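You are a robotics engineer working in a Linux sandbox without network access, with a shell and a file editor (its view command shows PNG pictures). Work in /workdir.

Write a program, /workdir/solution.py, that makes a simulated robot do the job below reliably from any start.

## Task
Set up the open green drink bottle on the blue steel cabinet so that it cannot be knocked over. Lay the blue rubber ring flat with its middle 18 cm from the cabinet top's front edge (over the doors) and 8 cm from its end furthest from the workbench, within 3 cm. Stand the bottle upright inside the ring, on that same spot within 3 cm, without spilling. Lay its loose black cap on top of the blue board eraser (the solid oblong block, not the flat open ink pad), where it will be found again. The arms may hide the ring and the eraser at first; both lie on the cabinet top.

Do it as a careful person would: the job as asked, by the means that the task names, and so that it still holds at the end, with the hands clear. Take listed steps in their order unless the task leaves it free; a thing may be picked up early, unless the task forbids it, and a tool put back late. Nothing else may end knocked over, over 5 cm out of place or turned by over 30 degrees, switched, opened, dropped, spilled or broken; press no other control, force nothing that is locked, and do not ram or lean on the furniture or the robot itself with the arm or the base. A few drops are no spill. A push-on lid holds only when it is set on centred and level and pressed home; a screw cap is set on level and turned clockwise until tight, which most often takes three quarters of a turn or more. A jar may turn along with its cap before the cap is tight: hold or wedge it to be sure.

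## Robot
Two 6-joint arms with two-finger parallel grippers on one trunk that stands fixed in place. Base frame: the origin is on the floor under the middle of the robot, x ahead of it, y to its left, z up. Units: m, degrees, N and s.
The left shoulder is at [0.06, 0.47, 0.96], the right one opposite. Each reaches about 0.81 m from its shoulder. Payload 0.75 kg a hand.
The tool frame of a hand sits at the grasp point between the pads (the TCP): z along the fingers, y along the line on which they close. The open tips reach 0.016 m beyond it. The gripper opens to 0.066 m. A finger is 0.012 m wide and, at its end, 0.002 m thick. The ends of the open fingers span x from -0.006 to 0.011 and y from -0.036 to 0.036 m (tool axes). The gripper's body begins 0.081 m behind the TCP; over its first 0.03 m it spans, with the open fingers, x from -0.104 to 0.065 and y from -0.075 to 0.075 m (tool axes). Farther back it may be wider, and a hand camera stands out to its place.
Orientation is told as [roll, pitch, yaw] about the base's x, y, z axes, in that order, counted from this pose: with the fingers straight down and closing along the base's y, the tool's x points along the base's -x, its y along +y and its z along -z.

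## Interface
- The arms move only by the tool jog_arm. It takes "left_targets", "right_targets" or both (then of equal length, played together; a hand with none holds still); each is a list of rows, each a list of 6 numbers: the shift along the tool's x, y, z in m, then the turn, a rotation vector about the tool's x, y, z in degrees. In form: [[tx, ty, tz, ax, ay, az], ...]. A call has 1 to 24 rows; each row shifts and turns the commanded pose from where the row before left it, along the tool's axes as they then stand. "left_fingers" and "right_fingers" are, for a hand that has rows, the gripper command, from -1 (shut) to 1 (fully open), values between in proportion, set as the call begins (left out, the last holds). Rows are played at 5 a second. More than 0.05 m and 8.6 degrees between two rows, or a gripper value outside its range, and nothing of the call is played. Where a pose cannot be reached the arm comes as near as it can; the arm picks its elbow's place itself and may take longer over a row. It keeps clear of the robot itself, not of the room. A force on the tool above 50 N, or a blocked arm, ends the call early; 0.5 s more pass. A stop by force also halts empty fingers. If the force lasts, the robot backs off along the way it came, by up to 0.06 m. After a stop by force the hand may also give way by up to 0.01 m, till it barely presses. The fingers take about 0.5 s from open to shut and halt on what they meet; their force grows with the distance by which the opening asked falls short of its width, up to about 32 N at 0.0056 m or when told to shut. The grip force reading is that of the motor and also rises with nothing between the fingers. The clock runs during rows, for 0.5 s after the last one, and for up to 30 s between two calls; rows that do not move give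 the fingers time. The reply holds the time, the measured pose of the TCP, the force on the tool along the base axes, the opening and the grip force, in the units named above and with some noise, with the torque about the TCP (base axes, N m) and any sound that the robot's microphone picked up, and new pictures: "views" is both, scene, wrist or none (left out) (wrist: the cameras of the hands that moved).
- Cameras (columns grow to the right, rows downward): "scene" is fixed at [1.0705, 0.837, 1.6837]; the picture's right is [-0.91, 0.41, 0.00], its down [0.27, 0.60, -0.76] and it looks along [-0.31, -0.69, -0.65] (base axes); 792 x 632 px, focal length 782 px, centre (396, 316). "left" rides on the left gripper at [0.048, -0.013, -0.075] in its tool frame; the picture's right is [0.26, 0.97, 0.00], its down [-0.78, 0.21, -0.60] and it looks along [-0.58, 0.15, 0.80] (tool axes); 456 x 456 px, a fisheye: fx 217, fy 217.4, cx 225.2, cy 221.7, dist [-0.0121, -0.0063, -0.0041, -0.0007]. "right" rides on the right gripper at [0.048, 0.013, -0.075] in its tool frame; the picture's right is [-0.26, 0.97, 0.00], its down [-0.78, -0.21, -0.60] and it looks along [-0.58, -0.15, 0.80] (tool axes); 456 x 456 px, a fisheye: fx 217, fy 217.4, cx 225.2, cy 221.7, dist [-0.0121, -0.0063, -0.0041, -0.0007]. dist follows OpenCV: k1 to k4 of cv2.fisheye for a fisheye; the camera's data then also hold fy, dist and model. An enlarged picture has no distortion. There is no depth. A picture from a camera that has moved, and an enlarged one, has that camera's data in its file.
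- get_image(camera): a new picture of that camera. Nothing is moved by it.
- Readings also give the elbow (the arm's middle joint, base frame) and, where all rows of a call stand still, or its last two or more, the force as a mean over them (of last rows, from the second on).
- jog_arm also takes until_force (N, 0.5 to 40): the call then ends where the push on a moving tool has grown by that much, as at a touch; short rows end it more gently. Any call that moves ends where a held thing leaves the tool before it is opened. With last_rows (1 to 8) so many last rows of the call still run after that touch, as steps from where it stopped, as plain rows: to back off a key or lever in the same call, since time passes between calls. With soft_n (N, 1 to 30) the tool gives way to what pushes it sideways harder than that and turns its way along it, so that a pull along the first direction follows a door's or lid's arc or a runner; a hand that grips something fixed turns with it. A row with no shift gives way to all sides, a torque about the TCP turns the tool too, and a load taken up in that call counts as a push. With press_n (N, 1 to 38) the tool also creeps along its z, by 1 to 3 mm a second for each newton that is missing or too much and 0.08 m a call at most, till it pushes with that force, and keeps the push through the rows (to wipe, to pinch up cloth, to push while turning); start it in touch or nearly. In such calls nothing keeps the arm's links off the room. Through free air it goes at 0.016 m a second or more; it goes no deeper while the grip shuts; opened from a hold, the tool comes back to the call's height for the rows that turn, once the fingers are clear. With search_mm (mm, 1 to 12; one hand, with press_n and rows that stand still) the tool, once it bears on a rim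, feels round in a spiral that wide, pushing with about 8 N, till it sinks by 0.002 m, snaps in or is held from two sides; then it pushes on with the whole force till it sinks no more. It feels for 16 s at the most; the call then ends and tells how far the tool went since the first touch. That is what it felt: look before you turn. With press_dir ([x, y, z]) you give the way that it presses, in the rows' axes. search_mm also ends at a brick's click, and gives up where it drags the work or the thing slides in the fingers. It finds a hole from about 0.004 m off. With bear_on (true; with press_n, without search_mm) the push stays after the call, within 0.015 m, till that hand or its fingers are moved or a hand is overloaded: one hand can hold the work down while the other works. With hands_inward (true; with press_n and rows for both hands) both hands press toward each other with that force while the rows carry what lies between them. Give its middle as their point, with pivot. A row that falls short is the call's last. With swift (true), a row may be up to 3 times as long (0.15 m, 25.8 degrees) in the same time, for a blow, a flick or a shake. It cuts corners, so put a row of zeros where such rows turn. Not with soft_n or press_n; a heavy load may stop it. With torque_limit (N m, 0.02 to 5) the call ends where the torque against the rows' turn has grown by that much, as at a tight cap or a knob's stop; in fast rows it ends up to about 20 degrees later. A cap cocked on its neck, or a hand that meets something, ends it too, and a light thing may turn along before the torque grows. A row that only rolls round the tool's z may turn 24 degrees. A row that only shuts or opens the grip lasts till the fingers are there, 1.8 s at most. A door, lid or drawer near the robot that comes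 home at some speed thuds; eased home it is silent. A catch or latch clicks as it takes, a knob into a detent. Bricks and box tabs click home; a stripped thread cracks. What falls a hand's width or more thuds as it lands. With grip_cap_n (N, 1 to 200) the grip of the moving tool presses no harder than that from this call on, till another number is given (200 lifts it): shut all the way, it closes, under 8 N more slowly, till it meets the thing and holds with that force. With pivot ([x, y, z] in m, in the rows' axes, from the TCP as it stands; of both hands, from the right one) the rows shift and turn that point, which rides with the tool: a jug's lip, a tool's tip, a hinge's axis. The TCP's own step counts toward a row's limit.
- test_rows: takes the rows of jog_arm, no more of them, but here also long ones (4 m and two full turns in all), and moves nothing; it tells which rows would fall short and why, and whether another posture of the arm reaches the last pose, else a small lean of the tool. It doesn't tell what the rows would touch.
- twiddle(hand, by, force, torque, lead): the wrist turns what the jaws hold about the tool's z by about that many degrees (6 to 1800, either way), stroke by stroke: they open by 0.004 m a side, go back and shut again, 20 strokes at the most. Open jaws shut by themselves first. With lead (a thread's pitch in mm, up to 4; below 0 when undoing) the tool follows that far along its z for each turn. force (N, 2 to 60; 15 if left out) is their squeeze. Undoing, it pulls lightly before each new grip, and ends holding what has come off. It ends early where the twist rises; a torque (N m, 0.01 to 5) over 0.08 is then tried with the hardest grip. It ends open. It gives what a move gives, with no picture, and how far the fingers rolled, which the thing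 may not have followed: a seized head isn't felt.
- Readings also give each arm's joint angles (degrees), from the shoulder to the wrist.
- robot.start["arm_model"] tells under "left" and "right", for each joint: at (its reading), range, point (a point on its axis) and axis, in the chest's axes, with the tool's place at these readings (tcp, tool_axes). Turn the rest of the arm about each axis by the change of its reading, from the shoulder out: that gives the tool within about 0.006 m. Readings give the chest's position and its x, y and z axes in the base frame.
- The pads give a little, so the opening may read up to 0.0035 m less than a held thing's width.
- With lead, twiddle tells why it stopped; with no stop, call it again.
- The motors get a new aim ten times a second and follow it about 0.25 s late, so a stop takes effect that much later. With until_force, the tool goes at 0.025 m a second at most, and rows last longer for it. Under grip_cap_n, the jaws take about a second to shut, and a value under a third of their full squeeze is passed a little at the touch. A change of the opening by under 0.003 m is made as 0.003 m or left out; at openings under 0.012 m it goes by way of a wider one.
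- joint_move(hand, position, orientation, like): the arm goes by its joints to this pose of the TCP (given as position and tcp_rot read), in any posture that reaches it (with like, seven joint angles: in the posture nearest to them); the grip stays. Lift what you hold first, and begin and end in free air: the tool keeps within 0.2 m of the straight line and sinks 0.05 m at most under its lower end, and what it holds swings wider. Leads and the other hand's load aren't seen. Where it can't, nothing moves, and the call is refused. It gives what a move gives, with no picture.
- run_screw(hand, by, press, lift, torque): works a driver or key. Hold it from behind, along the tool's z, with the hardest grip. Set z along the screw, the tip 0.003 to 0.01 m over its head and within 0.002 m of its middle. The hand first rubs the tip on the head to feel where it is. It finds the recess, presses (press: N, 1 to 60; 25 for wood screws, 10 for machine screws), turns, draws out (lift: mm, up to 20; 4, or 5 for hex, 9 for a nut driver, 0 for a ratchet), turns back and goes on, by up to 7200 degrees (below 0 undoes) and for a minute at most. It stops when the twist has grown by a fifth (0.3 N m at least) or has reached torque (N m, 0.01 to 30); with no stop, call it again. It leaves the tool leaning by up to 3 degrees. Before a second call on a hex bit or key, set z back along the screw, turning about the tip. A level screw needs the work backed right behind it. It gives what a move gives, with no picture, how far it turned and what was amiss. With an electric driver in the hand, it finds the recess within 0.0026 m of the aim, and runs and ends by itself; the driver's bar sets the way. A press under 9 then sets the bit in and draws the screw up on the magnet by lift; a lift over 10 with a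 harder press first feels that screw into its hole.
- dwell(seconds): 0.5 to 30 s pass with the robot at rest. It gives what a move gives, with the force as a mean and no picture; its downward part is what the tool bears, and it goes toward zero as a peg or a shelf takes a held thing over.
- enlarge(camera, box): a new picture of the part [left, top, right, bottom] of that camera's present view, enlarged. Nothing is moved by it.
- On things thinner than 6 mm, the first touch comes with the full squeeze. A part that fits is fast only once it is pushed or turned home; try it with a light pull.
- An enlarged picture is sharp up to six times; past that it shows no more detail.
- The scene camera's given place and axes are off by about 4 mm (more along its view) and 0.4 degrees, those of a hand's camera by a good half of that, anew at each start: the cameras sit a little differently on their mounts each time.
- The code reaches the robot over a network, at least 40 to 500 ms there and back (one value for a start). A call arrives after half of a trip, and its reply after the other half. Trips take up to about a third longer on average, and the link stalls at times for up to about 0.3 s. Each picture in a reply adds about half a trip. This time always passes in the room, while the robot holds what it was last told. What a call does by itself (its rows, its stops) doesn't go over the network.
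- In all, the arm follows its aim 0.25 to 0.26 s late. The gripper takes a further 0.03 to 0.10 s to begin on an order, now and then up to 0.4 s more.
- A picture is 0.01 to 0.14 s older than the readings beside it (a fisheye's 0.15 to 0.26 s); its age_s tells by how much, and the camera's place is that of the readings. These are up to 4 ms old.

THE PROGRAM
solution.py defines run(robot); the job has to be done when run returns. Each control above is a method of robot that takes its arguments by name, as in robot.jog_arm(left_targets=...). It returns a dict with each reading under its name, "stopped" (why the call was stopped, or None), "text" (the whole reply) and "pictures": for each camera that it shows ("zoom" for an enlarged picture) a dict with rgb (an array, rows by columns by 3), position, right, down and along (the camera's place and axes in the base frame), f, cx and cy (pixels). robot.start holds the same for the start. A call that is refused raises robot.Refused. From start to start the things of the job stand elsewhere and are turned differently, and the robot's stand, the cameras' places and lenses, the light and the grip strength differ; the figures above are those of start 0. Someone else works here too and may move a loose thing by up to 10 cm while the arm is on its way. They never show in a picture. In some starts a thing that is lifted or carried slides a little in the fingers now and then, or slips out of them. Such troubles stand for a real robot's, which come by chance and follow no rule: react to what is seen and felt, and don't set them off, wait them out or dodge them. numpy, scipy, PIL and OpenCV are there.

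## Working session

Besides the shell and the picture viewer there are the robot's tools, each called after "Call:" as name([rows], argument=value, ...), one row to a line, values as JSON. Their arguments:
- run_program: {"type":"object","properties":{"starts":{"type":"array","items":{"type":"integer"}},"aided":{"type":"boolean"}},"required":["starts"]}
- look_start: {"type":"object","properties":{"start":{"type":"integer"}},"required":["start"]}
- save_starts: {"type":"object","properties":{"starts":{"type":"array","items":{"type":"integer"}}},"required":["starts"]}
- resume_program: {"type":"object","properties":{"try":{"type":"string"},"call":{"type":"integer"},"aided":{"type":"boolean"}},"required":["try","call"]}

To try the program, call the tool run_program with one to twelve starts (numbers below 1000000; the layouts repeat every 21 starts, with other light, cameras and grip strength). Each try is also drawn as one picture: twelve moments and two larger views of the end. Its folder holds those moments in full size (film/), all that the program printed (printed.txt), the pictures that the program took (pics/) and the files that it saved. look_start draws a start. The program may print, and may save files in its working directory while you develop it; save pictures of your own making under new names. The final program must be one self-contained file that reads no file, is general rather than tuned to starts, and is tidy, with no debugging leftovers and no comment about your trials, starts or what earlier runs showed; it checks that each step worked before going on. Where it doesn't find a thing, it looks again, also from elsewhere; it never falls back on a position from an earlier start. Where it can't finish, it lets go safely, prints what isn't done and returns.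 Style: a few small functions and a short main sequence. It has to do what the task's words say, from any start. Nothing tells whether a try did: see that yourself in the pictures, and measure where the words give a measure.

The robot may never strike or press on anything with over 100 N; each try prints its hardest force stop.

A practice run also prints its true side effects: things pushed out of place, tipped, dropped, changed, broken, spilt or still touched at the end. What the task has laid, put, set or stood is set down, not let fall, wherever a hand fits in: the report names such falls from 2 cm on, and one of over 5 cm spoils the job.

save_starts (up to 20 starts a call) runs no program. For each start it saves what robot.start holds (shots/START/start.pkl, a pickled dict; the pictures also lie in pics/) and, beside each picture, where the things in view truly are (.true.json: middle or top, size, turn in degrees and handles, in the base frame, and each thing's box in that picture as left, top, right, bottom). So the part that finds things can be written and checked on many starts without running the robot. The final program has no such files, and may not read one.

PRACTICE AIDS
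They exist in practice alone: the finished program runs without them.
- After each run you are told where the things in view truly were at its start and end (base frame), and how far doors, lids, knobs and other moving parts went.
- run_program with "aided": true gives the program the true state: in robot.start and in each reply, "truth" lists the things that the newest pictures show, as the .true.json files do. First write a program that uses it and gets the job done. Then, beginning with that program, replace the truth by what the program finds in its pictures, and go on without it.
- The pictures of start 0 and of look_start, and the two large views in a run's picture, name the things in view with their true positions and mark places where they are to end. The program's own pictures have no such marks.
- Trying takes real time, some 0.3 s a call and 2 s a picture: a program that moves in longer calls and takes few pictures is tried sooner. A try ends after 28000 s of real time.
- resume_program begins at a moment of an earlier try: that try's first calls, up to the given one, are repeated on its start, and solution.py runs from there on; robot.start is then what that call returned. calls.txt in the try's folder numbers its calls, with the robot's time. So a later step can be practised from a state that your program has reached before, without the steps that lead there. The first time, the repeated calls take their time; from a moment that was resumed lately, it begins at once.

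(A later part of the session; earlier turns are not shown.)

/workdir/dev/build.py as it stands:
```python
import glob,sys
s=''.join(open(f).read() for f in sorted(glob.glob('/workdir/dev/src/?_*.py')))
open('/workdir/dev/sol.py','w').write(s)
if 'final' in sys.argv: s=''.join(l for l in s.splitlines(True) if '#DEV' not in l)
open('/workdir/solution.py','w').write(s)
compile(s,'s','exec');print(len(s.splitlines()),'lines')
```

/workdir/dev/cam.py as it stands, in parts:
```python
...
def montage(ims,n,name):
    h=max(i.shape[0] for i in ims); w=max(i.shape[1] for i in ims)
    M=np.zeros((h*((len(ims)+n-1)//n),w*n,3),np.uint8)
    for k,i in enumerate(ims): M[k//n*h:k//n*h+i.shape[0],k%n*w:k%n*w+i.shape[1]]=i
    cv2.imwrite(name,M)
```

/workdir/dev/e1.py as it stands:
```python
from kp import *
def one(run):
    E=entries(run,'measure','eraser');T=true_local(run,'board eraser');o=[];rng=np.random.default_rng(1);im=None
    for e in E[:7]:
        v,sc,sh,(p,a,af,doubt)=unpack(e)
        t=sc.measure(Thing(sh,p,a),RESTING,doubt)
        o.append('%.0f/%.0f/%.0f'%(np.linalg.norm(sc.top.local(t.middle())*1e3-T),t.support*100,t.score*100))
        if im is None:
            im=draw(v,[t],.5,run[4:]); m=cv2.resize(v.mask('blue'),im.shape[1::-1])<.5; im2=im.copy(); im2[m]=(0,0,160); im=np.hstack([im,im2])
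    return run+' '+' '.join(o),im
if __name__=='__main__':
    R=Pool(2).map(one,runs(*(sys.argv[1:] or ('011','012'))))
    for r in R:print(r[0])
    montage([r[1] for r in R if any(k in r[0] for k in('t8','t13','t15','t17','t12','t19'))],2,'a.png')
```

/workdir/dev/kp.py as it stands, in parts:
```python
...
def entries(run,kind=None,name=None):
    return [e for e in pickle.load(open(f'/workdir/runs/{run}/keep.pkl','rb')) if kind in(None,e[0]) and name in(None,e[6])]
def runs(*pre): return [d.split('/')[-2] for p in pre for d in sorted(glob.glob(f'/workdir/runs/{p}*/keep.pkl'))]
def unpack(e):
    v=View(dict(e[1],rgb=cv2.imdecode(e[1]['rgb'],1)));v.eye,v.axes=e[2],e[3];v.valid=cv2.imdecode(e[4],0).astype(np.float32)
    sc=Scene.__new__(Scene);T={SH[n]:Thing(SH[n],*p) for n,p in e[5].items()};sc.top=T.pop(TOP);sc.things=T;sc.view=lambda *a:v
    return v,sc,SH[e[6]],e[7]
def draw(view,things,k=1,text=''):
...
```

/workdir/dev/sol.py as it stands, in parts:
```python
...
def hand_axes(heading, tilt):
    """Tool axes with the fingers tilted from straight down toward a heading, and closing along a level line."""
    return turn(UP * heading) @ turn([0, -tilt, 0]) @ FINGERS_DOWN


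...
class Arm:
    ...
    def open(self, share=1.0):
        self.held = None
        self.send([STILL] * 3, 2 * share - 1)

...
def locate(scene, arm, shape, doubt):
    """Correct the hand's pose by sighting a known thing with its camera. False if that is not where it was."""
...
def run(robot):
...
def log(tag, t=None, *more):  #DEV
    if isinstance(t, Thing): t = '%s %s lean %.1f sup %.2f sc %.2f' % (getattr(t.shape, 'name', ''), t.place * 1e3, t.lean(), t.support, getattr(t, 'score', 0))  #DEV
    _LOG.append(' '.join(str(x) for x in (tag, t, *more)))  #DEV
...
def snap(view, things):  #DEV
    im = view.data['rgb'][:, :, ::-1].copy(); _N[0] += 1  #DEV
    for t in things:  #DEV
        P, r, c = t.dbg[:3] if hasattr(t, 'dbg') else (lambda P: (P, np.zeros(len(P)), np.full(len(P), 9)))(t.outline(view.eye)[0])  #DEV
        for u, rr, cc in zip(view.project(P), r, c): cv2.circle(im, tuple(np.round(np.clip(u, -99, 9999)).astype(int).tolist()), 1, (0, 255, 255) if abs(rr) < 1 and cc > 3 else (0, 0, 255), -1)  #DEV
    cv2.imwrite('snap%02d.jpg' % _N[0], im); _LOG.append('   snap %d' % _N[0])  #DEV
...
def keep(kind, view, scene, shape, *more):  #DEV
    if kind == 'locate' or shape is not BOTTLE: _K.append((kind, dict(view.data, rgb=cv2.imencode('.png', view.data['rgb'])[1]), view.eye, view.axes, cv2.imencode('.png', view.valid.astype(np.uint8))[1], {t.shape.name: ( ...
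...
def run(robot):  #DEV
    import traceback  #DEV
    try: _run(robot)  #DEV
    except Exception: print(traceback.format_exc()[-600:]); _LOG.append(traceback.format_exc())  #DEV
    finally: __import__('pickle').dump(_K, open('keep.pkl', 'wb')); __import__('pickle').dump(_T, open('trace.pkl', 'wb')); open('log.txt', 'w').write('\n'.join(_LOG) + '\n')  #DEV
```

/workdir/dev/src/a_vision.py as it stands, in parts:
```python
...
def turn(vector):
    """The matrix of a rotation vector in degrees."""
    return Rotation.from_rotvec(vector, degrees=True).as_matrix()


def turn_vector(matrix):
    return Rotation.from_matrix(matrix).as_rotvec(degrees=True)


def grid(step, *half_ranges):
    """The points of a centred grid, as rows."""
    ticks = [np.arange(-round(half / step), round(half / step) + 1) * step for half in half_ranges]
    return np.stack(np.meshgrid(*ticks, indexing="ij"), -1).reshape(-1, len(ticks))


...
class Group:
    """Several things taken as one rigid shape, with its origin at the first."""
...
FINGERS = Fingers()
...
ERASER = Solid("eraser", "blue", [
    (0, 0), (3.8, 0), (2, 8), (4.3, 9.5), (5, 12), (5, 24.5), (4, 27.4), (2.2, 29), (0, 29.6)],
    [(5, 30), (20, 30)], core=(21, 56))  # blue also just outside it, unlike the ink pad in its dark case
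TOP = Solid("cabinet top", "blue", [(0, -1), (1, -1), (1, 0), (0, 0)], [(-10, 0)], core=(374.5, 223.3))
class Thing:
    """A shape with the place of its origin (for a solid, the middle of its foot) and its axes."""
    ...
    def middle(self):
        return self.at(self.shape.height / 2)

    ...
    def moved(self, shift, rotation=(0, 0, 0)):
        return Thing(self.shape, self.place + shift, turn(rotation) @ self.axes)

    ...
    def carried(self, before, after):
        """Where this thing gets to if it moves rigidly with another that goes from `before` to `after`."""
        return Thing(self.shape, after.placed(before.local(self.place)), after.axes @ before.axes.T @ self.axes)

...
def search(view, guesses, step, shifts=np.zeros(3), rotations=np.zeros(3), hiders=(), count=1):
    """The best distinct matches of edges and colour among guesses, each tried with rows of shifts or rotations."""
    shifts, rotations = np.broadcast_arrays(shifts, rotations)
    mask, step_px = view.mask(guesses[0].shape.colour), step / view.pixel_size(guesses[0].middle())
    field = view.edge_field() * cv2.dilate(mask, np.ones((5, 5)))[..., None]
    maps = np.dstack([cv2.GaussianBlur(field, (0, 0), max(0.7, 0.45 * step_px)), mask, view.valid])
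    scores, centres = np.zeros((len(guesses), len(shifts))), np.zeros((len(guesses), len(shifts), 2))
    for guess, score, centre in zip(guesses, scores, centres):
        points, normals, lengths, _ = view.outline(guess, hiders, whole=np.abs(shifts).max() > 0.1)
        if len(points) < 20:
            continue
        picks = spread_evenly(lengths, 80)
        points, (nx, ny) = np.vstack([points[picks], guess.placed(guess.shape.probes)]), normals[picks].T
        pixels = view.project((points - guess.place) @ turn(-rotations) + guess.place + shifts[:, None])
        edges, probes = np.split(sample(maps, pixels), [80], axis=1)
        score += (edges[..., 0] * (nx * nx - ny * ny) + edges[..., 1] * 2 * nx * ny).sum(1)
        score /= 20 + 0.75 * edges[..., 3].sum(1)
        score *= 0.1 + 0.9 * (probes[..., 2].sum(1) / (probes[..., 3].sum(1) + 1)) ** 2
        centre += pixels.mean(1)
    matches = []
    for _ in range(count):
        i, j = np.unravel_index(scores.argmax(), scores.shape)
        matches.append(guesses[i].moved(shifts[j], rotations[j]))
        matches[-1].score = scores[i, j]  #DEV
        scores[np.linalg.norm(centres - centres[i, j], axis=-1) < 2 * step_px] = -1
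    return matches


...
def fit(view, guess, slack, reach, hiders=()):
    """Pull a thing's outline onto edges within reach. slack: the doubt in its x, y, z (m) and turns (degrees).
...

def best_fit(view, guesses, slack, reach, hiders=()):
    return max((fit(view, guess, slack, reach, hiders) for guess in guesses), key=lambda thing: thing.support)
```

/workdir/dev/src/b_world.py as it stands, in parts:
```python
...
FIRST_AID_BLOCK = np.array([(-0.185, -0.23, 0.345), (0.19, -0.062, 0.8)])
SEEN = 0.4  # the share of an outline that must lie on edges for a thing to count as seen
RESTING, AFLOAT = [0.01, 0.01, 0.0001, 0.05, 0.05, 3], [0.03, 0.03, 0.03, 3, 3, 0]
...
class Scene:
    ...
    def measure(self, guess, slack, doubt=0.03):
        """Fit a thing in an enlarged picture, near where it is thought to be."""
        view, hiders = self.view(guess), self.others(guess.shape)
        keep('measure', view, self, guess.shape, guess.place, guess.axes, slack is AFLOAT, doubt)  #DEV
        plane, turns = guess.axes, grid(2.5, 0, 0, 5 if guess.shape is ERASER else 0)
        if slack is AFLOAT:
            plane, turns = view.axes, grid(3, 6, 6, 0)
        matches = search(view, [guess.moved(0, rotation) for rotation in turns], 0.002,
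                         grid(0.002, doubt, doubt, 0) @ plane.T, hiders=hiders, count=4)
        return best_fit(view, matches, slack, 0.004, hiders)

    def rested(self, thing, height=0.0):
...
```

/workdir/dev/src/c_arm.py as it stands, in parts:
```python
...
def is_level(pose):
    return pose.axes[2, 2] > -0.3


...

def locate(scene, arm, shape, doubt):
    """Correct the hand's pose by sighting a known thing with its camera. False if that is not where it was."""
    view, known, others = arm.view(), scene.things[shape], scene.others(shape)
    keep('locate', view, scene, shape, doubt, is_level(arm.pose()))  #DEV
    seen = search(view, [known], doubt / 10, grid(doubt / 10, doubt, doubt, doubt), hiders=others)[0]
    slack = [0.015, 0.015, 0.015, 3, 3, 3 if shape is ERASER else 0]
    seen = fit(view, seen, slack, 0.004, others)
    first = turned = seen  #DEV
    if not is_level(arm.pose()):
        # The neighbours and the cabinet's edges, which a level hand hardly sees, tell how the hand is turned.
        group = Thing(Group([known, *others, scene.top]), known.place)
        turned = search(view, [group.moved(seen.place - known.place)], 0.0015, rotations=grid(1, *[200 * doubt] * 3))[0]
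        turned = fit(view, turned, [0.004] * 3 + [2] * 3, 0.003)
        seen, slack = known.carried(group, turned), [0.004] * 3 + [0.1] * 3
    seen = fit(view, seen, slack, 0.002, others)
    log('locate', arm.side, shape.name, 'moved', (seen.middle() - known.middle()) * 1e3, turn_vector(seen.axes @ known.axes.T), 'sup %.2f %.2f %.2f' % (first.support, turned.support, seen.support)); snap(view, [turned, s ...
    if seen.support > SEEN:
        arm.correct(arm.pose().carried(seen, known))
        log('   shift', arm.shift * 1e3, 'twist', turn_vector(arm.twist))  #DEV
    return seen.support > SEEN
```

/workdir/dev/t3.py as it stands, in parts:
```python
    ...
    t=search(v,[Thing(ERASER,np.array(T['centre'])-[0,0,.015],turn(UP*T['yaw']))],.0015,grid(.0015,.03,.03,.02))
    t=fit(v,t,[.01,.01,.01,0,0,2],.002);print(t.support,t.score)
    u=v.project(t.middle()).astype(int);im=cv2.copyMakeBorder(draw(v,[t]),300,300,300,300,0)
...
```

```bash
cd /workdir/dev && python3 - <<'EOF'
p='src/a_vision.py';s=open(p).read()
s=s.replace('''    [(5, 30), (20, 30)], core=(21, 56))  # blue also just outside it, unlike the ink pad in its dark case''','''    [(8, 36), (16, 46)], core=(21, 56))  # blue also just outside it, unlike the ink pad in its dark case''')
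s=s.replace("axis=-1) < 2 * step_px] = -1","axis=-1) < (6 if whole else 2) * step_px] = -1")
s=s.replace("hiders, whole=np.abs(shifts).max() > 0.1)","hiders, whole)")
s=s.replace("    shifts, rotations = np.broadcast_arrays(shifts, rotations)\n","    (shifts, rotations), whole = np.broadcast_arrays(shifts, rotations), np.abs(shifts).max() > 0.1\n")
open(p,'w').write(s)
p='src/b_world.py';s=open(p).read()
s=s.replace('''        plane, turns = guess.axes''','''        here = fit(view, guess, slack, 0.004, hiders)
        if here.support > PLAIN:
            return here
        plane, turns = guess.axes''')
s=s.replace("        return best_fit(view, matches, slack, 0.004, hiders)\n","        beside = best_fit(view, matches, slack, 0.004, hiders)\n        return beside if beside.support > here.support + 0.08 else here\n")
s=s.replace("SEEN = 0.4  # the share of an outline that must lie on edges for a thing to count as seen","SEEN, PLAIN = 0.4, 0.85  # the shares of an outline on edges from which a thing is seen, and seen beyond doubt")
open(p,'w').write(s)
EOF
python3 build.py; time python3 e1.py
cat > l1.py <<'EOF'
from kp import *
class FakeArm:
    def __init__(s,v,lev):
        s.v=v;s.side='x';s.p=Thing(FINGERS,v.eye+v.axes@[0,.0,.09],hand_axes(0,96 if lev else 40));s.shift=np.zeros(3);s.twist=np.eye(3);s.ok=False
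    def view(s):return s.v
    def pose(s):return s.p
    def correct(s,t): s.shift=t.place-s.p.place;s.twist=t.axes@s.p.axes.T
def one(run):
    o=[];ims=[]
    for k,e in enumerate(entries(run,'locate')):
        v,sc,sh,(doubt,lev)=unpack(e)
        if lev: continue
        a=FakeArm(v,lev);got=[]
        sol.snap=lambda v,t:got.append(t);t0=time.time()
        ok=locate(sc,a,sh,doubt);g,t=got[-1]
        o.append('%s#%d %s%d %s sh %s tw %s g%.2f t%.2f %.1fs'%(run,k,sh.name,doubt*1e3,ok,a.shift*1e3,turn_vector(a.twist),g.support,t.support,time.time()-t0))
        ims.append((g.support*t.support,o[-1],draw(v,[g,t],1,'%s#%d'%(run[9:],k))))
    return ims
if __name__=='__main__':
    R=sum(Pool(2).map(one,runs(*(sys.argv[1:] or ('011','012')))),[])
    open('l1.txt','w').write('\n'.join(r[1] for r in R))
    R.sort(key=lambda r:r[0]);print(len(R),np.mean([r[0] for r in R]).round(3))
    for r in R[:20]:print(r[1])
    montage([r[2] for r in R[:12]],4,'a.png')
EOF
time python3 l1.py
```

```text
1007 lines
011_start4 2/98/0 2/99/0 2/97/0 2/87/0 2/96/0
011_start5 1/99/0 1/99/0 1/99/0 1/86/0 3/94/0
011_start7 1/91/0 1/89/0 1/91/0 1/84/0 3/89/0
011_start8 1/90/0 1/92/53 2/97/61 1/86/38 2/95/44 2/96/43
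012_start10 2/98/0 2/99/0 2/99/0 2/98/0 2/42/0 5/97/0
012_start11 1/99/0 1/99/0 1/99/0 1/99/0 1/79/0 3/99/0
012_start12 2/97/0 2/97/0 2/97/0 2/60/0 2/96/0
012_start13 2/93/0 2/93/47 2/92/47 2/93/46 2/92/46 2/93/46 2/93/46
012_start14 3/95/0 3/97/0 3/97/0 3/73/0 3/97/0
012_start15 2/92/0 2/93/0 2/90/0 2/90/0 2/92/0 2/95/0 2/91/0
012_start16 3/94/0 3/92/0 3/91/0 3/92/0 3/93/0 3/73/0 5/90/0
012_start17 3/95/0 3/95/55 3/94/55 3/95/54 3/70/26 3/95/54 3/66/21
012_start18 2/96/0 2/96/0 2/96/0 2/96/0 2/77/0 4/95/0
012_start19 1/95/0 1/95/0 1/95/0 1/72/0 1/94/0
83 0.58
012_start13#3 ring40 False sh [0. 0. 0.] tw [0. 0. 0.] g0.35 t0.07 0.8s
012_start10#0 ring40 False sh [0. 0. 0.] tw [0. 0. 0.] g0.18 t0.25 0.9s
012_start18#0 ring40 False sh [0. 0. 0.] tw [0. 0. 0.] g0.19 t0.33 0.8s
012_start17#12 eraser15 False sh [0. 0. 0.] tw [0. 0. 0.] g0.30 t0.27 0.6s
012_start17#0 ring40 False sh [0. 0. 0.] tw [0. 0. 0.] g0.53 t0.19 0.8s
012_start11#0 ring40 False sh [0. 0. 0.] tw [0. 0. 0.] g0.50 t0.22 0.9s
012_start13#1 ring40 False sh [0. 0. 0.] tw [0. 0. 0.] g0.55 t0.25 0.9s
012_start13#2 ring40 False sh [0. 0. 0.] tw [0. 0. 0.] g0.52 t0.26 0.8s
012_start13#0 ring40 False sh [0. 0. 0.] tw [0. 0. 0.] g0.57 t0.37 0.8s
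012_start17#10 cap40 True sh [-3.6 -6.4 -1.8] tw [ 1.3 -0.9  4.7] g0.32 t0.76 0.7s
012_start17#11 cap12 True sh [-0.4  3.8 -0.4] tw [-0.8  0.7  3.1] g0.33 t0.80 0.7s
012_start17#13 cap40 True sh [1.8 4.1 1.8] tw [-1.6  1.  -6.4] g0.32 t0.86 0.7s
011_start8#7 eraser30 True sh [ 4.5 -4.   7.3] tw [-1.3  0.7  2.3] g0.43 t0.67 0.7s
012_start17#9 cap12 True sh [ 0.3  1.2 -1.8] tw [0.7 0.4 2.8] g0.34 t0.86 0.7s
012_start17#8 cap40 True sh [-3.3 -5.5 -0.4] tw [-0.  -0.8  7.2] g0.37 t0.88 0.8s
012_start17#14 cap12 True sh [ 0.5 -3.7  1.2] tw [-0.1 -0.9  2.6] g0.39 t0.86 0.7s
012_start13#5 ring12 True sh [ 0.2 -0.3 -1.2] tw [ 0.1 -0.1  0.4] g0.62 t0.70 0.7s
012_start13#10 cap12 True sh [-2.5  0.2  2.7] tw [-0.2 -0.2  0.3] g0.68 t0.70 0.7s
012_start12#7 eraser15 True sh [ 3.7  3.7 -1.5] tw [ 0.3 -0.   1.1] g0.71 t0.70 0.7s
011_start4#6 cap12 True sh [-1.7  1.5 -0.6] tw [ 0.1  0.3 -0.2] g0.71 t0.70 0.7s
real	0m10.497s
user	0m19.222s
sys	0m0.435s

real	0m34.345s
user	1m0.425s
sys	0m2.082s
```

View /workdir/dev/a.png

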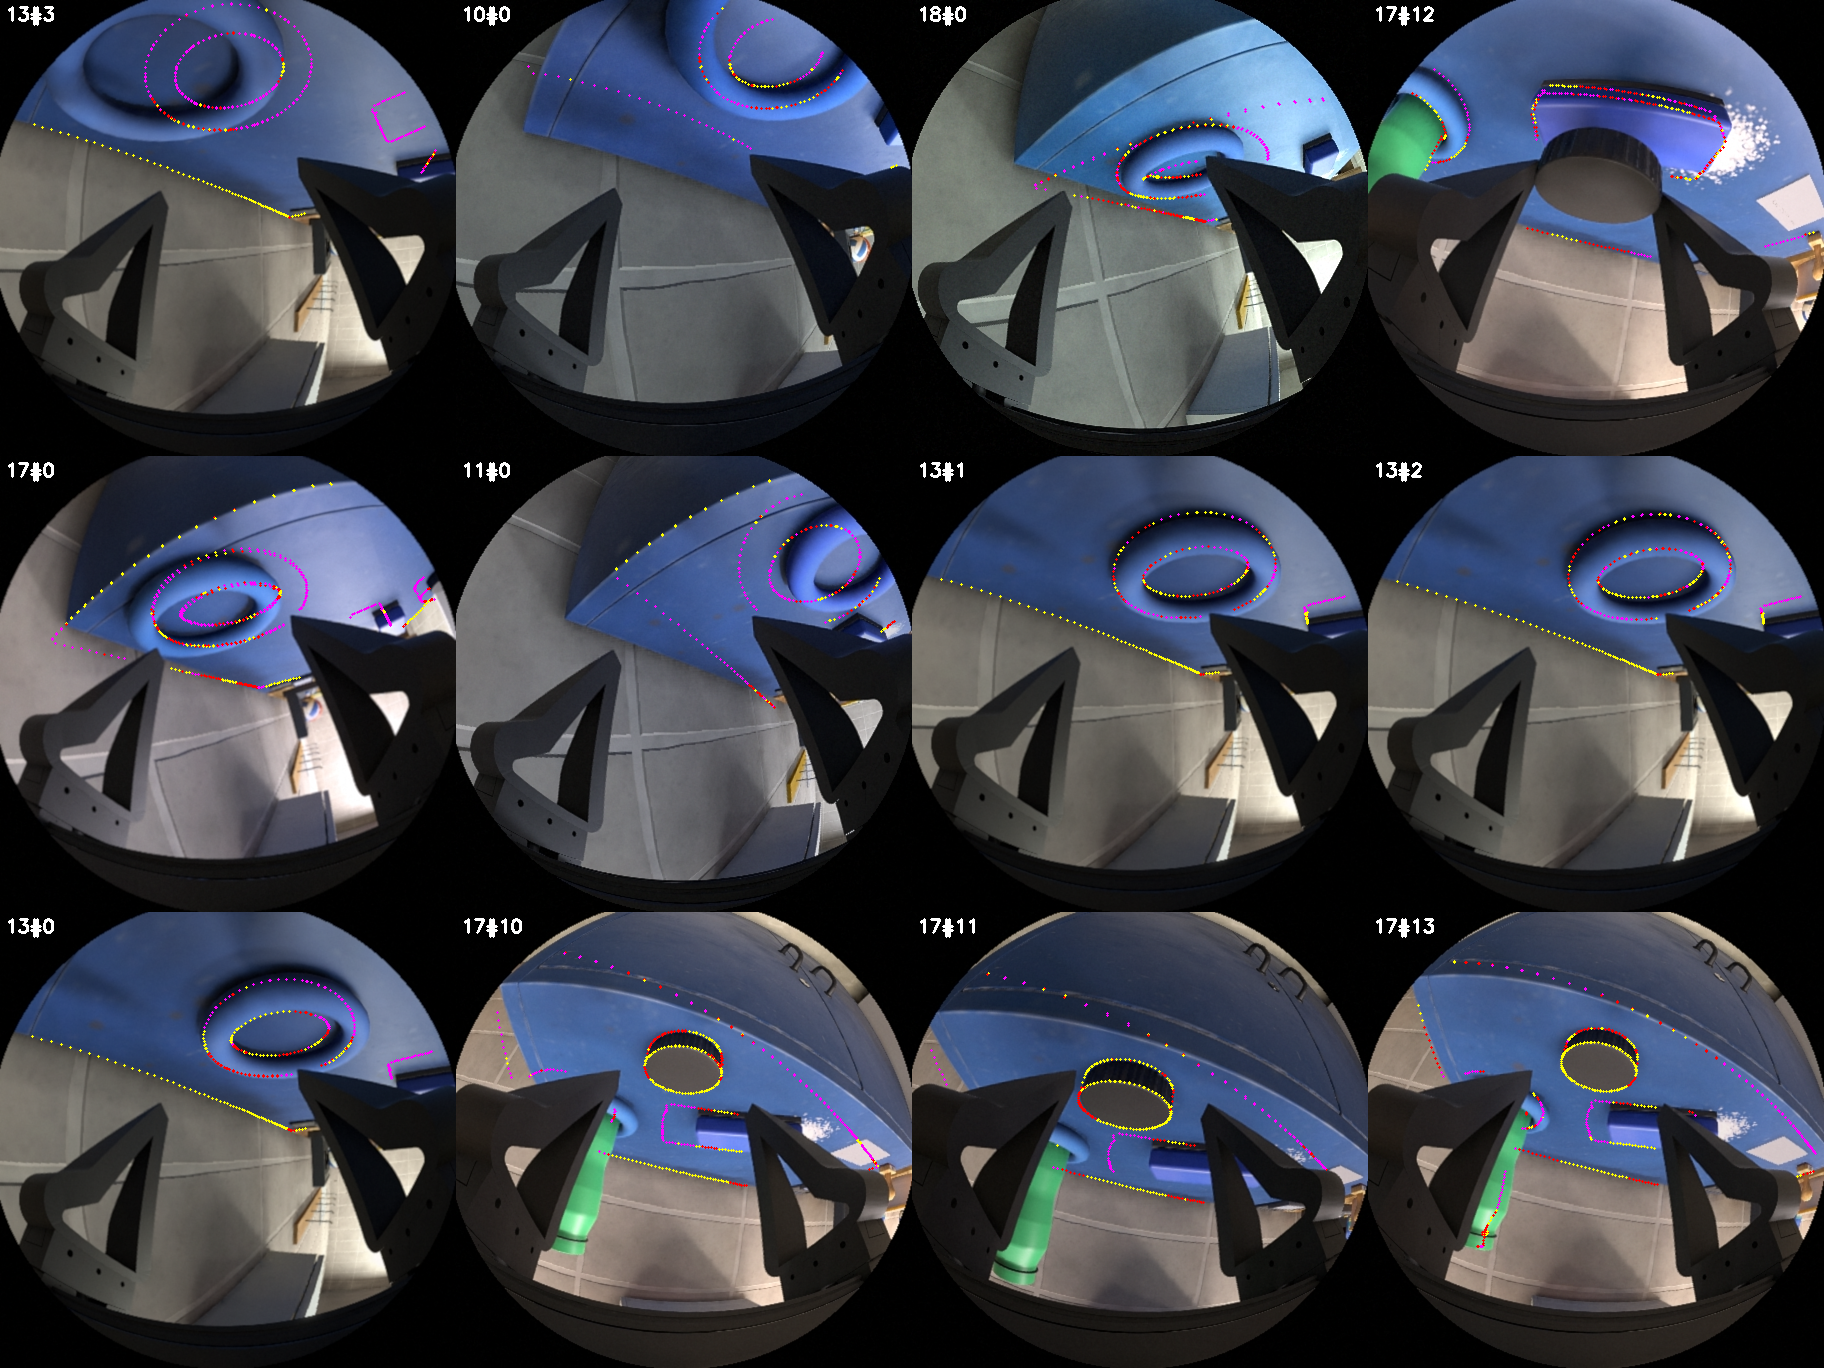

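```bash
cd /workdir/dev && python3 - <<'EOF'
s=open('l1.py').read()
s=s.replace("    o=[];ims=[]\n","""    o=[];ims=[]
    v,sc,sh,(p,a,af,doubt)=unpack(entries(run,'measure','eraser')[0]);er=sc.measure(Thing(sh,p,a),RESTING)
""").replace("        if lev: continue\n","""        if lev or (run[:3]=='012' and (k==0 and run[9:] in('10','11','17','18') or run[9:]=='17' and k>8)): continue
        if run[:3]<='012': sc.things[ERASER]=er
""")
open('l1.py','w').write(s)
p='src/c_arm.py';s=open(p).read()
old=s[s.index('def locate('):]
new='''def sighting(view, scene, known, match, doubt):
    """Refine a match of a known thing. Its neighbours and the cabinet's edges tell how the camera is turned."""
    others = scene.others(known.shape)
    group = Thing(Group([known, *others, scene.top]), known.place)
    turns = search(view, [group.moved(match.place - known.place)], 0.002, rotations=grid(1.25, *[200 * doubt] * 3))
    turned = best_fit(view, turns, [0.008] * 3 + [2] * 3, 0.005)
    seen = fit(view, known.carried(group, turned), [0.003] * 3 + [0.1] * 3, 0.002, others)
    seen.parts = turned, seen.support  #DEV
    seen.support = np.sqrt(seen.support * turned.support)
    return seen


def locate(scene, arm, shape, doubt):
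    """Correct the hand's pose by sighting a known thing with its camera. False if that is not where it was."""
    view, known, others = arm.view(), scene.things[shape], scene.others(shape)
    keep('locate', view, scene, shape, doubt, is_level(arm.pose()))  #DEV
    matches = [known] + search(view, [known], doubt / 10, grid(doubt / 10, *[doubt] * 3), hiders=others, count=4)
    if is_level(arm.pose()):
        seen = best_fit(view, matches, [0.015] * 3 + [3, 3, 0], 0.004, others)
        seen.parts = seen, seen.support  #DEV
    else:
        seen = max((sighting(view, scene, known, match, doubt) for match in matches), key=lambda thing: thing.support)
    log('locate', arm.side, shape.name, 'moved', (seen.middle() - known.middle()) * 1e3, turn_vector(seen.axes @ known.axes.T), 'sup %.2f %.2f %.2f' % (seen.support, seen.parts[0].support, seen.parts[1])); snap(view, [seen.parts[0], seen])  #DEV
    if seen.support > SEEN:
        arm.correct(arm.pose().carried(seen, known))
        log('   shift', arm.shift * 1e3, 'twist', turn_vector(arm.twist))  #DEV
    return seen.support > SEEN
'''
s=s.replace(old,new);open(p,'w').write(s)
s=open('l1.py').read().replace("g.support,t.support,time","g.support,t.parts[1],time").replace("(g.support*t.support,","(t.support,");open('l1.py','w').write(s)
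EOF
python3 build.py; time python3 l1.py
```

```text
1014 lines
71 0.81
012_start13#3 ring40 False sh [0. 0. 0.] tw [0. 0. 0.] g0.37 t0.11 2.9s
012_start17#1 ring40 True sh [-10.2  -1.6   4.7] tw [ 1.2  4.9 -3.8] g0.61 t0.31 3.1s
011_start8#7 eraser30 True sh [12.3  9.6  7.4] tw [-1.3  0.8  2.1] g0.40 t0.64 2.5s
012_start13#10 cap12 True sh [ 1.3 -2.5  1.9] tw [-0.4 -0.2 -0.2] g0.62 t0.71 2.7s
012_start13#5 ring12 True sh [ 0.  -0.2 -1.1] tw [ 0.  -0.1  0.2] g0.65 t0.71 2.9s
012_start16#12 cap12 True sh [-1.7  0.4  1.4] tw [-0.1  0.1  0.2] g0.70 t0.76 2.9s
011_start5#0 ring40 True sh [  4.5  -9.8 -17.5] tw [-1.   2.9 -0.5] g0.75 t0.71 2.9s
012_start19#1 ring12 True sh [ 0.1 -0.6 -0.5] tw [ 0.1  0.1 -0.1] g0.74 t0.73 3.1s
012_start16#1 ring12 True sh [-0.3  0.6 -0.3] tw [-0.1 -0.  -0.1] g0.74 t0.75 3.0s
012_start17#2 ring12 True sh [ 1.  -0.8 -0.4] tw [ 0.5 -0.2  0.7] g0.76 t0.74 3.1s
012_start12#6 cap12 True sh [-0.7  0.3 -0.1] tw [-0.2  0.5 -0.7] g0.70 t0.82 2.7s
011_start4#6 cap12 True sh [ 1.9 -0.5 -1.1] tw [-0.   0.3 -0.2] g0.67 t0.88 2.6s
012_start19#6 cap12 True sh [ 0.6  0.2 -0.2] tw [ 0.1  0.2 -0.3] g0.70 t0.85 2.9s
012_start16#13 eraser15 True sh [ 3.6  5.1 -6.1] tw [1.7 0.2 1. ] g0.78 t0.78 2.7s
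012_start12#7 eraser15 True sh [ 3.1  2.4 -1.5] tw [ 0.7 -0.4  2.3] g0.80 t0.77 2.4s
011_start7#6 cap12 True sh [ 1.4 -0.3 -1.5] tw [ 0.3  0.4 -0.1] g0.72 t0.86 2.7s
012_start18#2 ring12 True sh [-0.2  0.1 -0.1] tw [-0.1  0.2  0. ] g0.83 t0.75 2.9s
012_start18#7 cap12 True sh [ 0.2 -0.3  0. ] tw [ 0.3 -0.2  0.3] g0.76 t0.83 2.9s
011_start5#6 cap12 True sh [ 0.1  0.7 -0.8] tw [ 0.4 -0.1  0.5] g0.71 t0.88 2.8s
012_start10#7 cap12 True sh [ 3.4 -0.  -0.5] tw [ 0.3 -0.3  0.6] g0.74 t0.87 2.6s
real	1m44.321s
user	3m19.032s
sys	0m2.181s
```

View /workdir/dev/a.png

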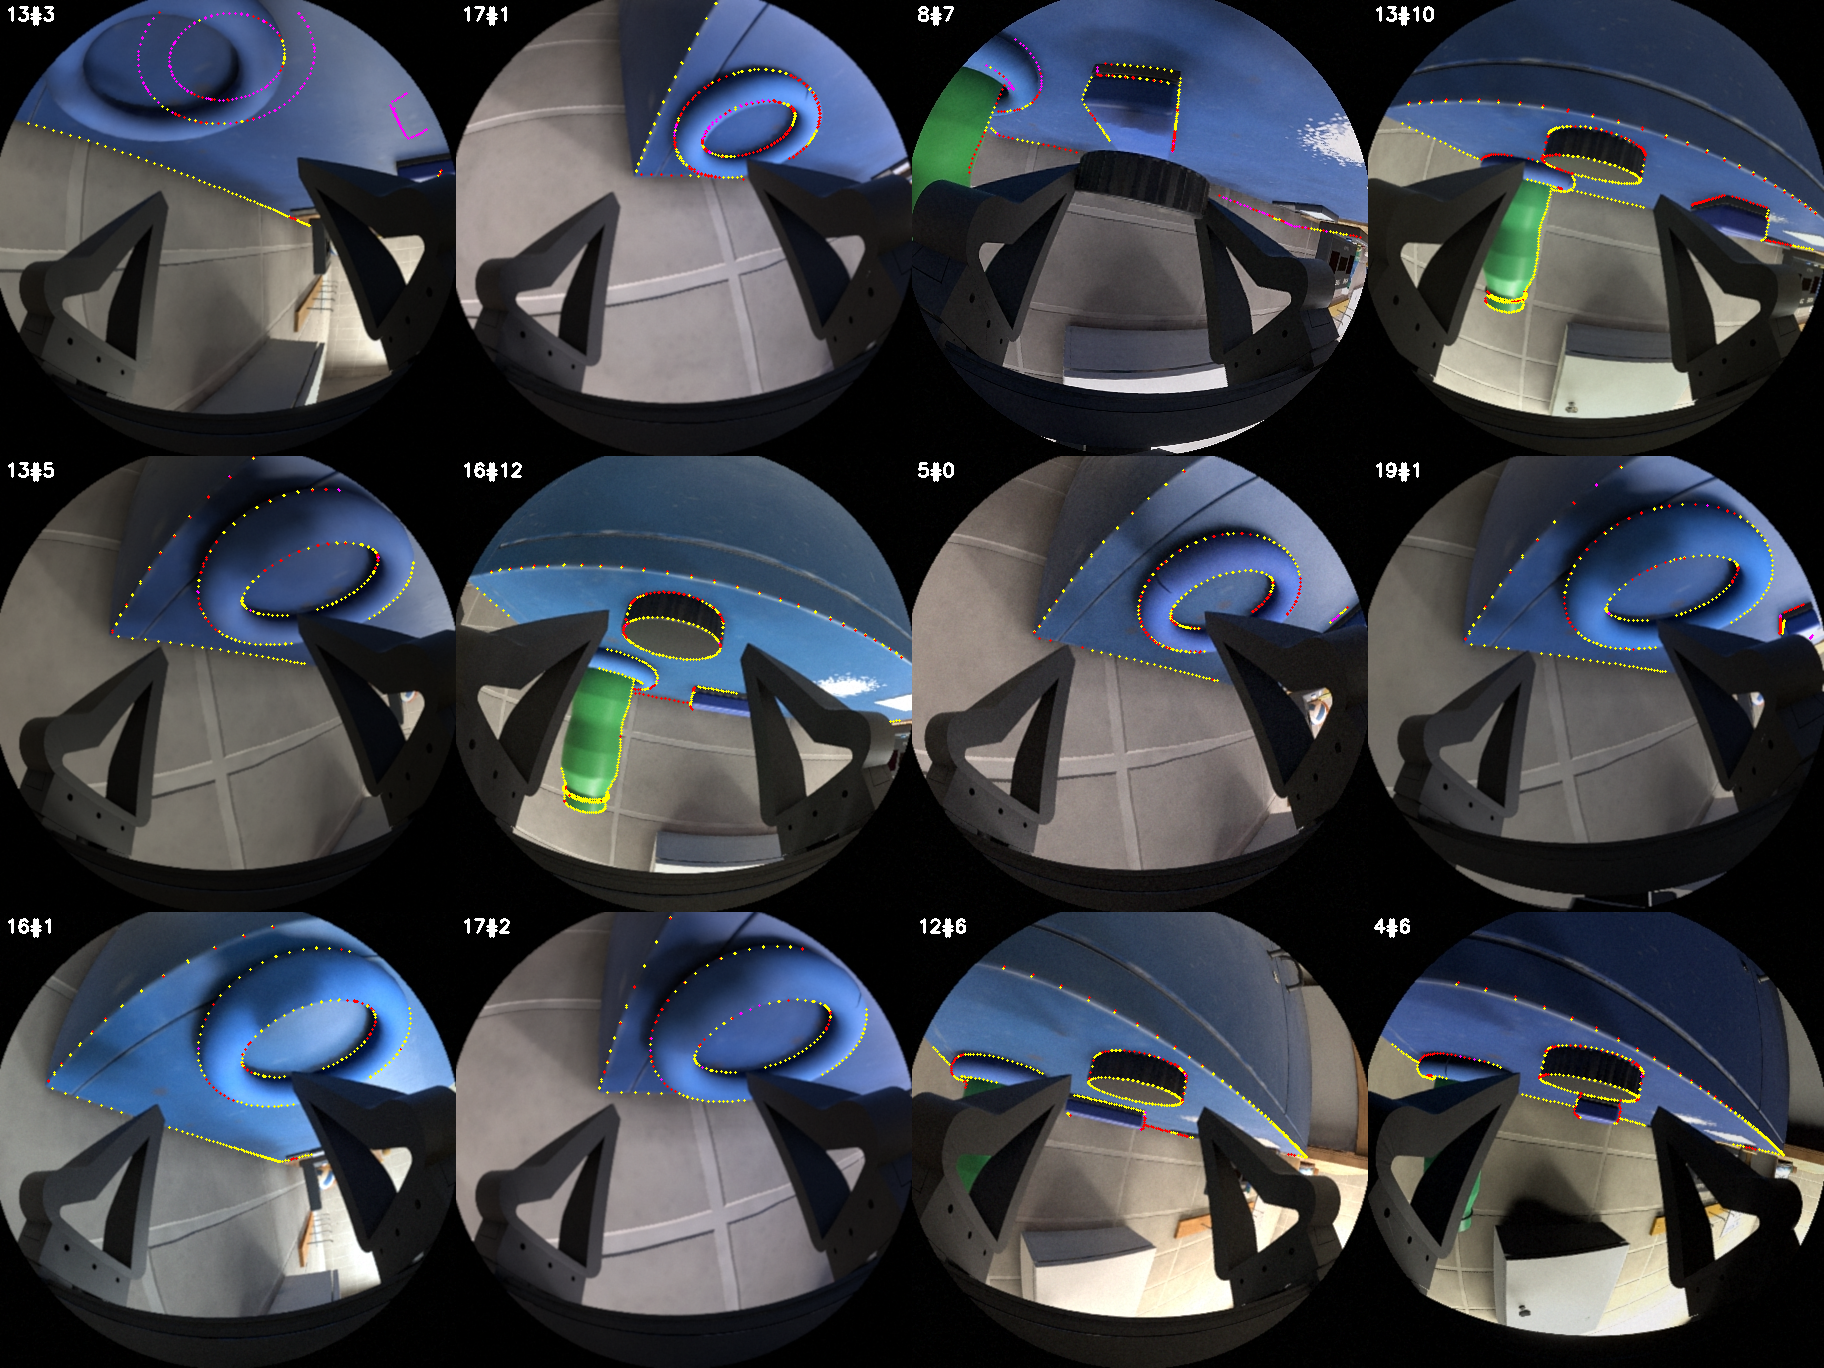

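```bash
cd /workdir/dev && python3 - <<'EOF'
p='src/c_arm.py';s=open(p).read()
old=s[s.index('def sighting('):]
new='''def sightings(view, scene, known, doubt, alone):
    """Fits of a known thing. Unless it is taken alone, its neighbours and the cabinet's edges tell its turn."""
    others = scene.others(known.shape)
    group = Thing(Group([known, *others, scene.top]), known.place)
    for match in search(view, [known], doubt / 10, grid(doubt / 10, *[doubt] * 3), hiders=others, count=4) + [known]:
        seen = fit(view, match, [0.015] * 3 + [3, 3, 3 if known.shape is ERASER else 0], 0.004, others)
        seen.parts = seen, seen.support  #DEV
        if alone:
            yield seen
            continue
        turns = grid(1, *[200 * doubt] * 3)
        turned = best_fit(view, search(view, [group.moved(seen.place - known.place)], 0.0015, rotations=turns, count=2),
                          [0.005] * 3 + [2] * 3, 0.004)
        seen = fit(view, known.carried(group, turned), [0.004] * 3 + [0.1] * 3, 0.002, others)
        seen.parts = turned, seen.support  #DEV
        seen.support = min(seen.support, turned.support)
        yield seen


def locate(scene, arm, shape, doubt):
    """Correct the hand's pose by sighting a known thing with its camera. False if that is not where it was."""
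    view, known = arm.view(), scene.things[shape]
    keep('locate', view, scene, shape, doubt, is_level(arm.pose()))  #DEV
    seen = clearest(sightings(view, scene, known, doubt, is_level(arm.pose())), 0.72)
    log('locate', arm.side, shape.name, 'moved', (seen.middle() - known.middle()) * 1e3, turn_vector(seen.axes @ known.axes.T), 'sup %.2f %.2f %.2f' % (seen.support, seen.parts[0].support, seen.parts[1])); snap(view, [seen.parts[0], seen])  #DEV
    if seen.support > SEEN:
        arm.correct(arm.pose().carried(seen, known))
        log('   shift', arm.shift * 1e3, 'twist', turn_vector(arm.twist))  #DEV
    return seen.support > SEEN
'''
s=s.replace(old,new);open(p,'w').write(s)
p='src/a_vision.py';s=open(p).read()
old=s[s.index('def best_fit('):]
new='''def clearest(fits, enough=0.85):
    """The first fit with enough support, or else the one with most."""
    tried = []
    for thing in fits:
        tried.append(thing)
        if thing.support > enough:
            break
    return max(tried, key=lambda thing: thing.support)


def best_fit(view, guesses, slack, reach, hiders=()):
    return clearest(fit(view, guess, slack, reach, hiders) for guess in guesses)
'''
s=s.replace(old,new);open(p,'w').write(s)
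EOF
python3 build.py; time python3 l1.py
```

```text
1026 lines
71 0.783
012_start13#3 ring40 False sh [0. 0. 0.] tw [0. 0. 0.] g0.40 t0.14 5.4s
011_start8#7 eraser30 True sh [-10.9  17.5  27.4] tw [ 1.6 -1.2  3.2] g0.51 t0.59 4.4s
012_start13#10 cap12 True sh [-1.9  0.3  2.4] tw [-0.5 -0.1 -0.2] g0.63 t0.53 5.1s
012_start13#5 ring12 True sh [ 0.1 -0.2 -1.1] tw [ 0.  -0.1  0.3] g0.64 t0.72 5.1s
012_start19#6 cap12 True sh [-0.7  1.7  0.3] tw [ 0.3  0.2 -0.3] g0.68 t0.85 4.9s
012_start16#12 cap12 True sh [-2.1  0.4  1.6] tw [0.1 0.1 0.4] g0.69 t0.76 4.9s
012_start12#6 cap12 True sh [ 0.3 -0.4 -0.5] tw [-0.1  0.3 -0.4] g0.70 t0.83 4.9s
012_start12#7 eraser15 True sh [ 3.9  3.7 -1.5] tw [ 0.3 -0.   1.1] g0.71 t0.70 4.7s
011_start7#6 cap12 True sh [-0.8 -0.4 -1.1] tw [ 0.3  0.4 -0.1] g0.71 t0.80 5.1s
011_start4#6 cap12 True sh [-1.8  1.5 -0.6] tw [ 0.2  0.3 -0.2] g0.71 t0.72 5.1s
011_start8#5 cap40 True sh [  4.2   2.1 -13.1] tw [-0.7  0.5 -1.9] g0.72 t0.90 1.3s
011_start5#6 cap12 True sh [ 0.1  0.6 -0.9] tw [ 0.5 -0.1  0.6] g0.72 t0.88 4.2s
012_start19#1 ring12 True sh [ 0.  -0.5 -0.5] tw [ 0.1  0.  -0.2] g0.73 t0.72 1.2s
011_start5#1 ring12 True sh [-0.1  0.5 -0.5] tw [-0.1  0.1 -0.1] g0.80 t0.73 1.1s
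012_start18#2 ring12 True sh [-0.4  0.2 -0.1] tw [-0.1  0.1 -0.3] g0.82 t0.74 1.1s
012_start13#9 cap40 True sh [ -1.1 -10.9  -7.3] tw [ 3.3 -2.  -4.9] g0.74 t0.89 2.4s
012_start16#1 ring12 True sh [-0.2  0.6 -0.4] tw [-0.  0. -0.] g0.75 t0.74 1.2s
012_start14#6 cap12 True sh [-0.2 -1.  -1.4] tw [-0.1  0.3 -0.3] g0.74 t0.87 1.1s
012_start16#0 ring40 True sh [-12.8  -9.4   3.9] tw [-0.6  0.1  1.1] g0.74 t0.87 1.2s
012_start10#7 cap12 True sh [ 2.1  0.5 -0. ] tw [ 0.3 -0.3  0.7] g0.74 t0.84 2.9s
real	1m4.318s
user	2m3.272s
sys	0m2.299s
```

```bash
cd /workdir/dev && cat tail.sh; grep -n "gap 0.05" ../runs/012_start16/log.txt; awk '/^gap 0.05[012]/{c++} c>=1' ../runs/012_start16/log.txt | grep -v snap | cut -c1-170 | sed 's/truth ring.*ttle/truth/; s/lid.*//' | head -64
```

```text
#!/bin/bash
# usage: tail.sh run pattern count
grep -v '   snap' /workdir/runs/$1/log.txt | sed -E 's/ +/ /g; s/\[ /[/g; s/ F \[[^]]*\]//' | grep -m1 -A$3 -E "$2" | cut -c1-150
85:gap 0.0512
127:gap 0.051
168:gap 0.0512
227:gap 0.0589
gap 0.0512
  . 111.4 r n5 miss [ 0.8  0.5 -2. ] at [ 391.8  143.1 1092.6] q [ 62  34   0  76   0 -24   1] F [-1  0 -8] gap 51.5 
find ring [505.4  52.2 895.2] lean 0.4 sup 0.87 sc 0.47 [-288.5   38.7    0. ]
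held bottle [381.3 131.4 895.4] lean 0.6 sup 0.92 sc 0.50 vs expected [  0.1   0.1 -17.8] top [-311.   184.2    0.2]
   truth [-307.9  188.1   93. ] t0 
  . 115.2 r n4 miss [  0.7  -0.5 -11.9] at [ 392.1  142.3 1097.6] q [ 62  33   0  76   0 -24   2] F [ 1 -1  0] gap 0.0 stopped in row 1 (right hand): the held thing left 
TROUBLE the right arm was stopped: stopped in row 1 (right hand): the held thing left the tool; the commanded pose is now the measured one
  . 117.1 r n3 miss [0.  0.  0.1] at [ 392.1  142.3 1097.7] q [ 62  33   0  76   0 -24   2] F [1 0 0] gap 65.9 
  . 120.6 r n13 miss [-1.6 -2.  11.7] at [ 371.6  105.1 1154.4] q [ 62  22   0  84   0 -22   1] F [10 21  1] gap 65.9 
travel right [-353.8  174.1  262.8] [-353.8  174.1  262.8] [-607.3  140.4  266.6] [-607.3  140.4  266.6] worst 0.00
  . 124.7 r n16 miss [-1.4 -3.8  7.8] at [ 227.8 -111.2 1167.7] q [ 65 -26   0 139   1 -30  -1] F [ 8 14 -1] gap 65.9 
  . 125.8 r n0 miss [-1.2 -1.4 -0.7] at [ 228.  -108.8 1159.2] q [ 65 -26   0 139  -1 -29   1] F [-3 -4  1] gap 65.9 
find bottle [381.2 131.8 895.2] lean 0.4 sup 0.87 sc 0.60 [-310.8  184.5    0. ]
find eraser [673.8 139.1 894.2] lean 0.4 sup 0.55 sc 0.55 [-111.9  -30.2    0. ]
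find ring [505.3  52.2 895.2] lean 0.4 sup 0.84 sc 0.48 [-288.5   38.8    0. ]
find cap [450.5 203.6 894.6] lean 0.4 sup 0.84 sc 0.39 [-211.1  180.     0. ]
   truth [-308.6  188.9   93. ] t0 
travel right [-609.2  140.4  265.9] [-609.2  140.4  265.9] [-421.2  158.5  202.9] [-421.2  158.5  202.9] worst 0.00
  . 133.0 r n13 miss [-1.2  0.5 -2.2] at [ 337.3   44.4 1092.8] q [ 62  14   0 108   0 -38   1] F [ -8 -14   1] gap 65.9 
  . 134.3 r n2 miss [-1.2  0.5 -2.2] at [ 337.3   44.4 1092.8] q [ 62  14   0 108   0 -38   1] F [ -7 -13   0] gap 65.9 
check bottle [381.2 131.8 895.2] lean 0.4 sup 0.91 sc 0.60 [-0.1 -0.  -0. ]
locate right bottle moved [ 0.3  2.6 -0.1] [ 0.8 -0.5 -0. ] sup 0.92 0.92 0.93
   shift [ -9.3 -12.    6. ] twist [-0.2  1.  -1. ]
  . 137.8 r n4 miss [ 0.7 -1.  -1.4] at [ 347.3   60.6 1086.8] q [ 62  18   0 104   0 -38   1] F [ -8 -15   0] gap 65.9 
  . 139.5 r n4 miss [-0.6  0.6 -1.4] at [ 355.3   79.4 1082.1] q [ 62  22   0  99  -1 -37   1] F [ -8 -15   1] gap 65.9 
  . 141.2 r n4 miss [ 0.3 -1.  -2.4] at [ 365.5   95.  1076.5] q [ 62  26   0  94   0 -36   1] F [ -8 -16   2] gap 65.9 
locate right bottle moved [-0.4 -1.9  1.2] [-1.1  0.8 -0. ] sup 0.87 0.87 0.88
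   shift [-10.3 -11.8   3.5] twist [-0.2 -0.4 -1.2]
  . 143.7 r n3 miss [ 0.4  0.4 -0. ] at [ 373.3  109.  1076.9] q [ 62  28   0  90   0 -33   1] F [ -8 -18   1] gap 65.9 
  . 145.2 r n3 miss [-0.1  0.  -0.6] at [ 380.2  122.3 1076.8] q [ 62  30   0  85   1 -31   0] F [ -9 -17   0] gap 65.9 
locate right bottle moved [ 0.4 -0.6 -0.1] [ 0.1 -0.2  0. ] sup 0.76 0.76 0.77
   shift [-10.5 -11.    3.7] twist [-0.2 -0.2 -1.1]
  . 147.7 r n3 miss [-0.4 -0.5 -1.1] at [ 385.1  131.1 1074.9] q [ 62  32   0  82   1 -30   0] F [ -9 -20   0] gap 65.9 
  . 149.2 r n3 miss [-0.1  0.9 -0.7] at [ 390.7  141.8 1074.5] q [ 62  35   0  78   1 -28   0] F [-10 -19   0] gap 65.9 
at grasp [0.8 0.5 0.6]
   truth [-308.6  188.9   93. ] t0 
  . 153.2 r n6 miss [ 0.2  0.8 -0.5] at [ 391.   142.2 1074.3] q [ 62  35   0  78   1 -28   0] F [ -6 -13   2] gap 51.0 
gap 0.051
  . 155.1 r n5 miss [ 0.1  0.2 -0.1] at [ 391.1  142.4 1094.2] q [ 62  33   0  76   0 -24   1] F [-1  0 -9] gap 51.2 
find ring [505.3  52.2 895.2] lean 0.4 sup 0.86 sc 0.48 [-288.5   38.8    0. ]
held bottle [380.2 129.2 895.6] lean 0.6 sup 0.92 sc 0.44 vs expected [ -0.6  -1.3 -19.5] top [-313.4  183.5    0.4]
   truth [-311.5  187.7   93. ] t0 
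  . 158.9 r n4 miss [ -0.2  -0.9 -12.3] at [ 390.8  141.9 1098.7] q [ 62  33   0  76   0 -24   1] F [2 1 2] gap 0.0 stopped in row 1 (right hand): the held thing left the
TROUBLE the right arm was stopped: stopped in row 1 (right hand): the held thing left the tool; the commanded pose is now the measured one
  . 160.8 r n3 miss [0. 0. 0.] at [ 390.8  141.9 1098.7] q [ 62  33   0  76   0 -24   1] F [0 0 0] gap 65.8 
  . 164.3 r n13 miss [-1.8 -2.3 11.6] at [ 370.1  104.3 1155.3] q [ 62  22   0  84   0 -22   1] F [10 21 -1] gap 65.8 
travel right [-355.7  174.9  263.5] [-355.7  174.9  263.5] [-607.6  140.6  266.4] [-607.6  140.6  266.4] worst 0.00
  . 168.0 r n14 miss [-2.2 -4.8  7.5] at [ 227.  -112.2 1167.4] q [ 65 -26   0 139   0 -30   0] F [ 7 13  0] gap 65.8 
  . 169.2 r n0 miss [-0.5 -1.7 -1.8] at [ 228.7 -109.1 1158.1] q [ 65 -26   0 139   0 -29   0] F [-4 -5  0] gap 65.8 
find bottle [380.7 129.1 895.2] lean 0.4 sup 0.87 sc 0.63 [-313.2  183.1   -0. ]
find eraser [673.8 139.1 894.2] lean 0.4 sup 0.56 sc 0.55 [-111.9  -30.2    0. ]
find ring [505.3  52.1 895.2] lean 0.4 sup 0.85 sc 0.48 [-288.5   38.7    0. ]
find cap [450.4 203.6 894.6] lean 0.4 sup 0.84 sc 0.39 [-211.2  180.    -0. ]
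   truth [-311.5  187.7   93. ] t0 
travel right [-609.3  139.9  264.6] [-609.3  139.9  264.6] [-423.6  157.3  202.9] [-423.6  157.3  202.9] worst 0.00
  . 176.3 r n13 miss [-1.1  1.6 -2.8] at [ 337.1   42.9 1092.4] q [ 62  14   0 108   0 -38   1] F [ -8 -14   0] gap 65.8 
  . 177.7 r n2 miss [-0.6  1.7 -2.3] at [ 337.6   43.  1092.9] q [ 62  14   0 108   0 -38   1] F [ -8 -14  -1] gap 65.8 
check bottle [380.6 129.1 895.2] lean 0.4 sup 0.90 sc 0.62 [-0.1 -0.  -0. ]
locate right bottle moved [0.1 2.8 0. ] [ 1.  -0.7  0. ] sup 0.91 0.91 0.91
   shift [ -9.2 -12.    6. ] twist [-0.2  1.  -1. ]
  . 181.3 r n5 miss [-0.4 -0.6 -1.6] at [ 350.7   67.6 1084.3] q [ 62  20   0 102   0 -37   1] F [ -8 -14   0] gap 65.8 
  . 183.2 r n5 miss [-0.4  0.5 -3.2] at [ 364.1   93.9 1075.7] q [ 62  26   0  95   0 -36   1] F [ -9 -15   2] gap 65.8 
locate right bottle moved [-0.3 -1.9  1.2] [-1.1  0.8 -0. ] sup 0.86 0.86 0.86
   shift [-10.3 -11.8   3.6] twist [-0.2 -0.3 -1.3]
```

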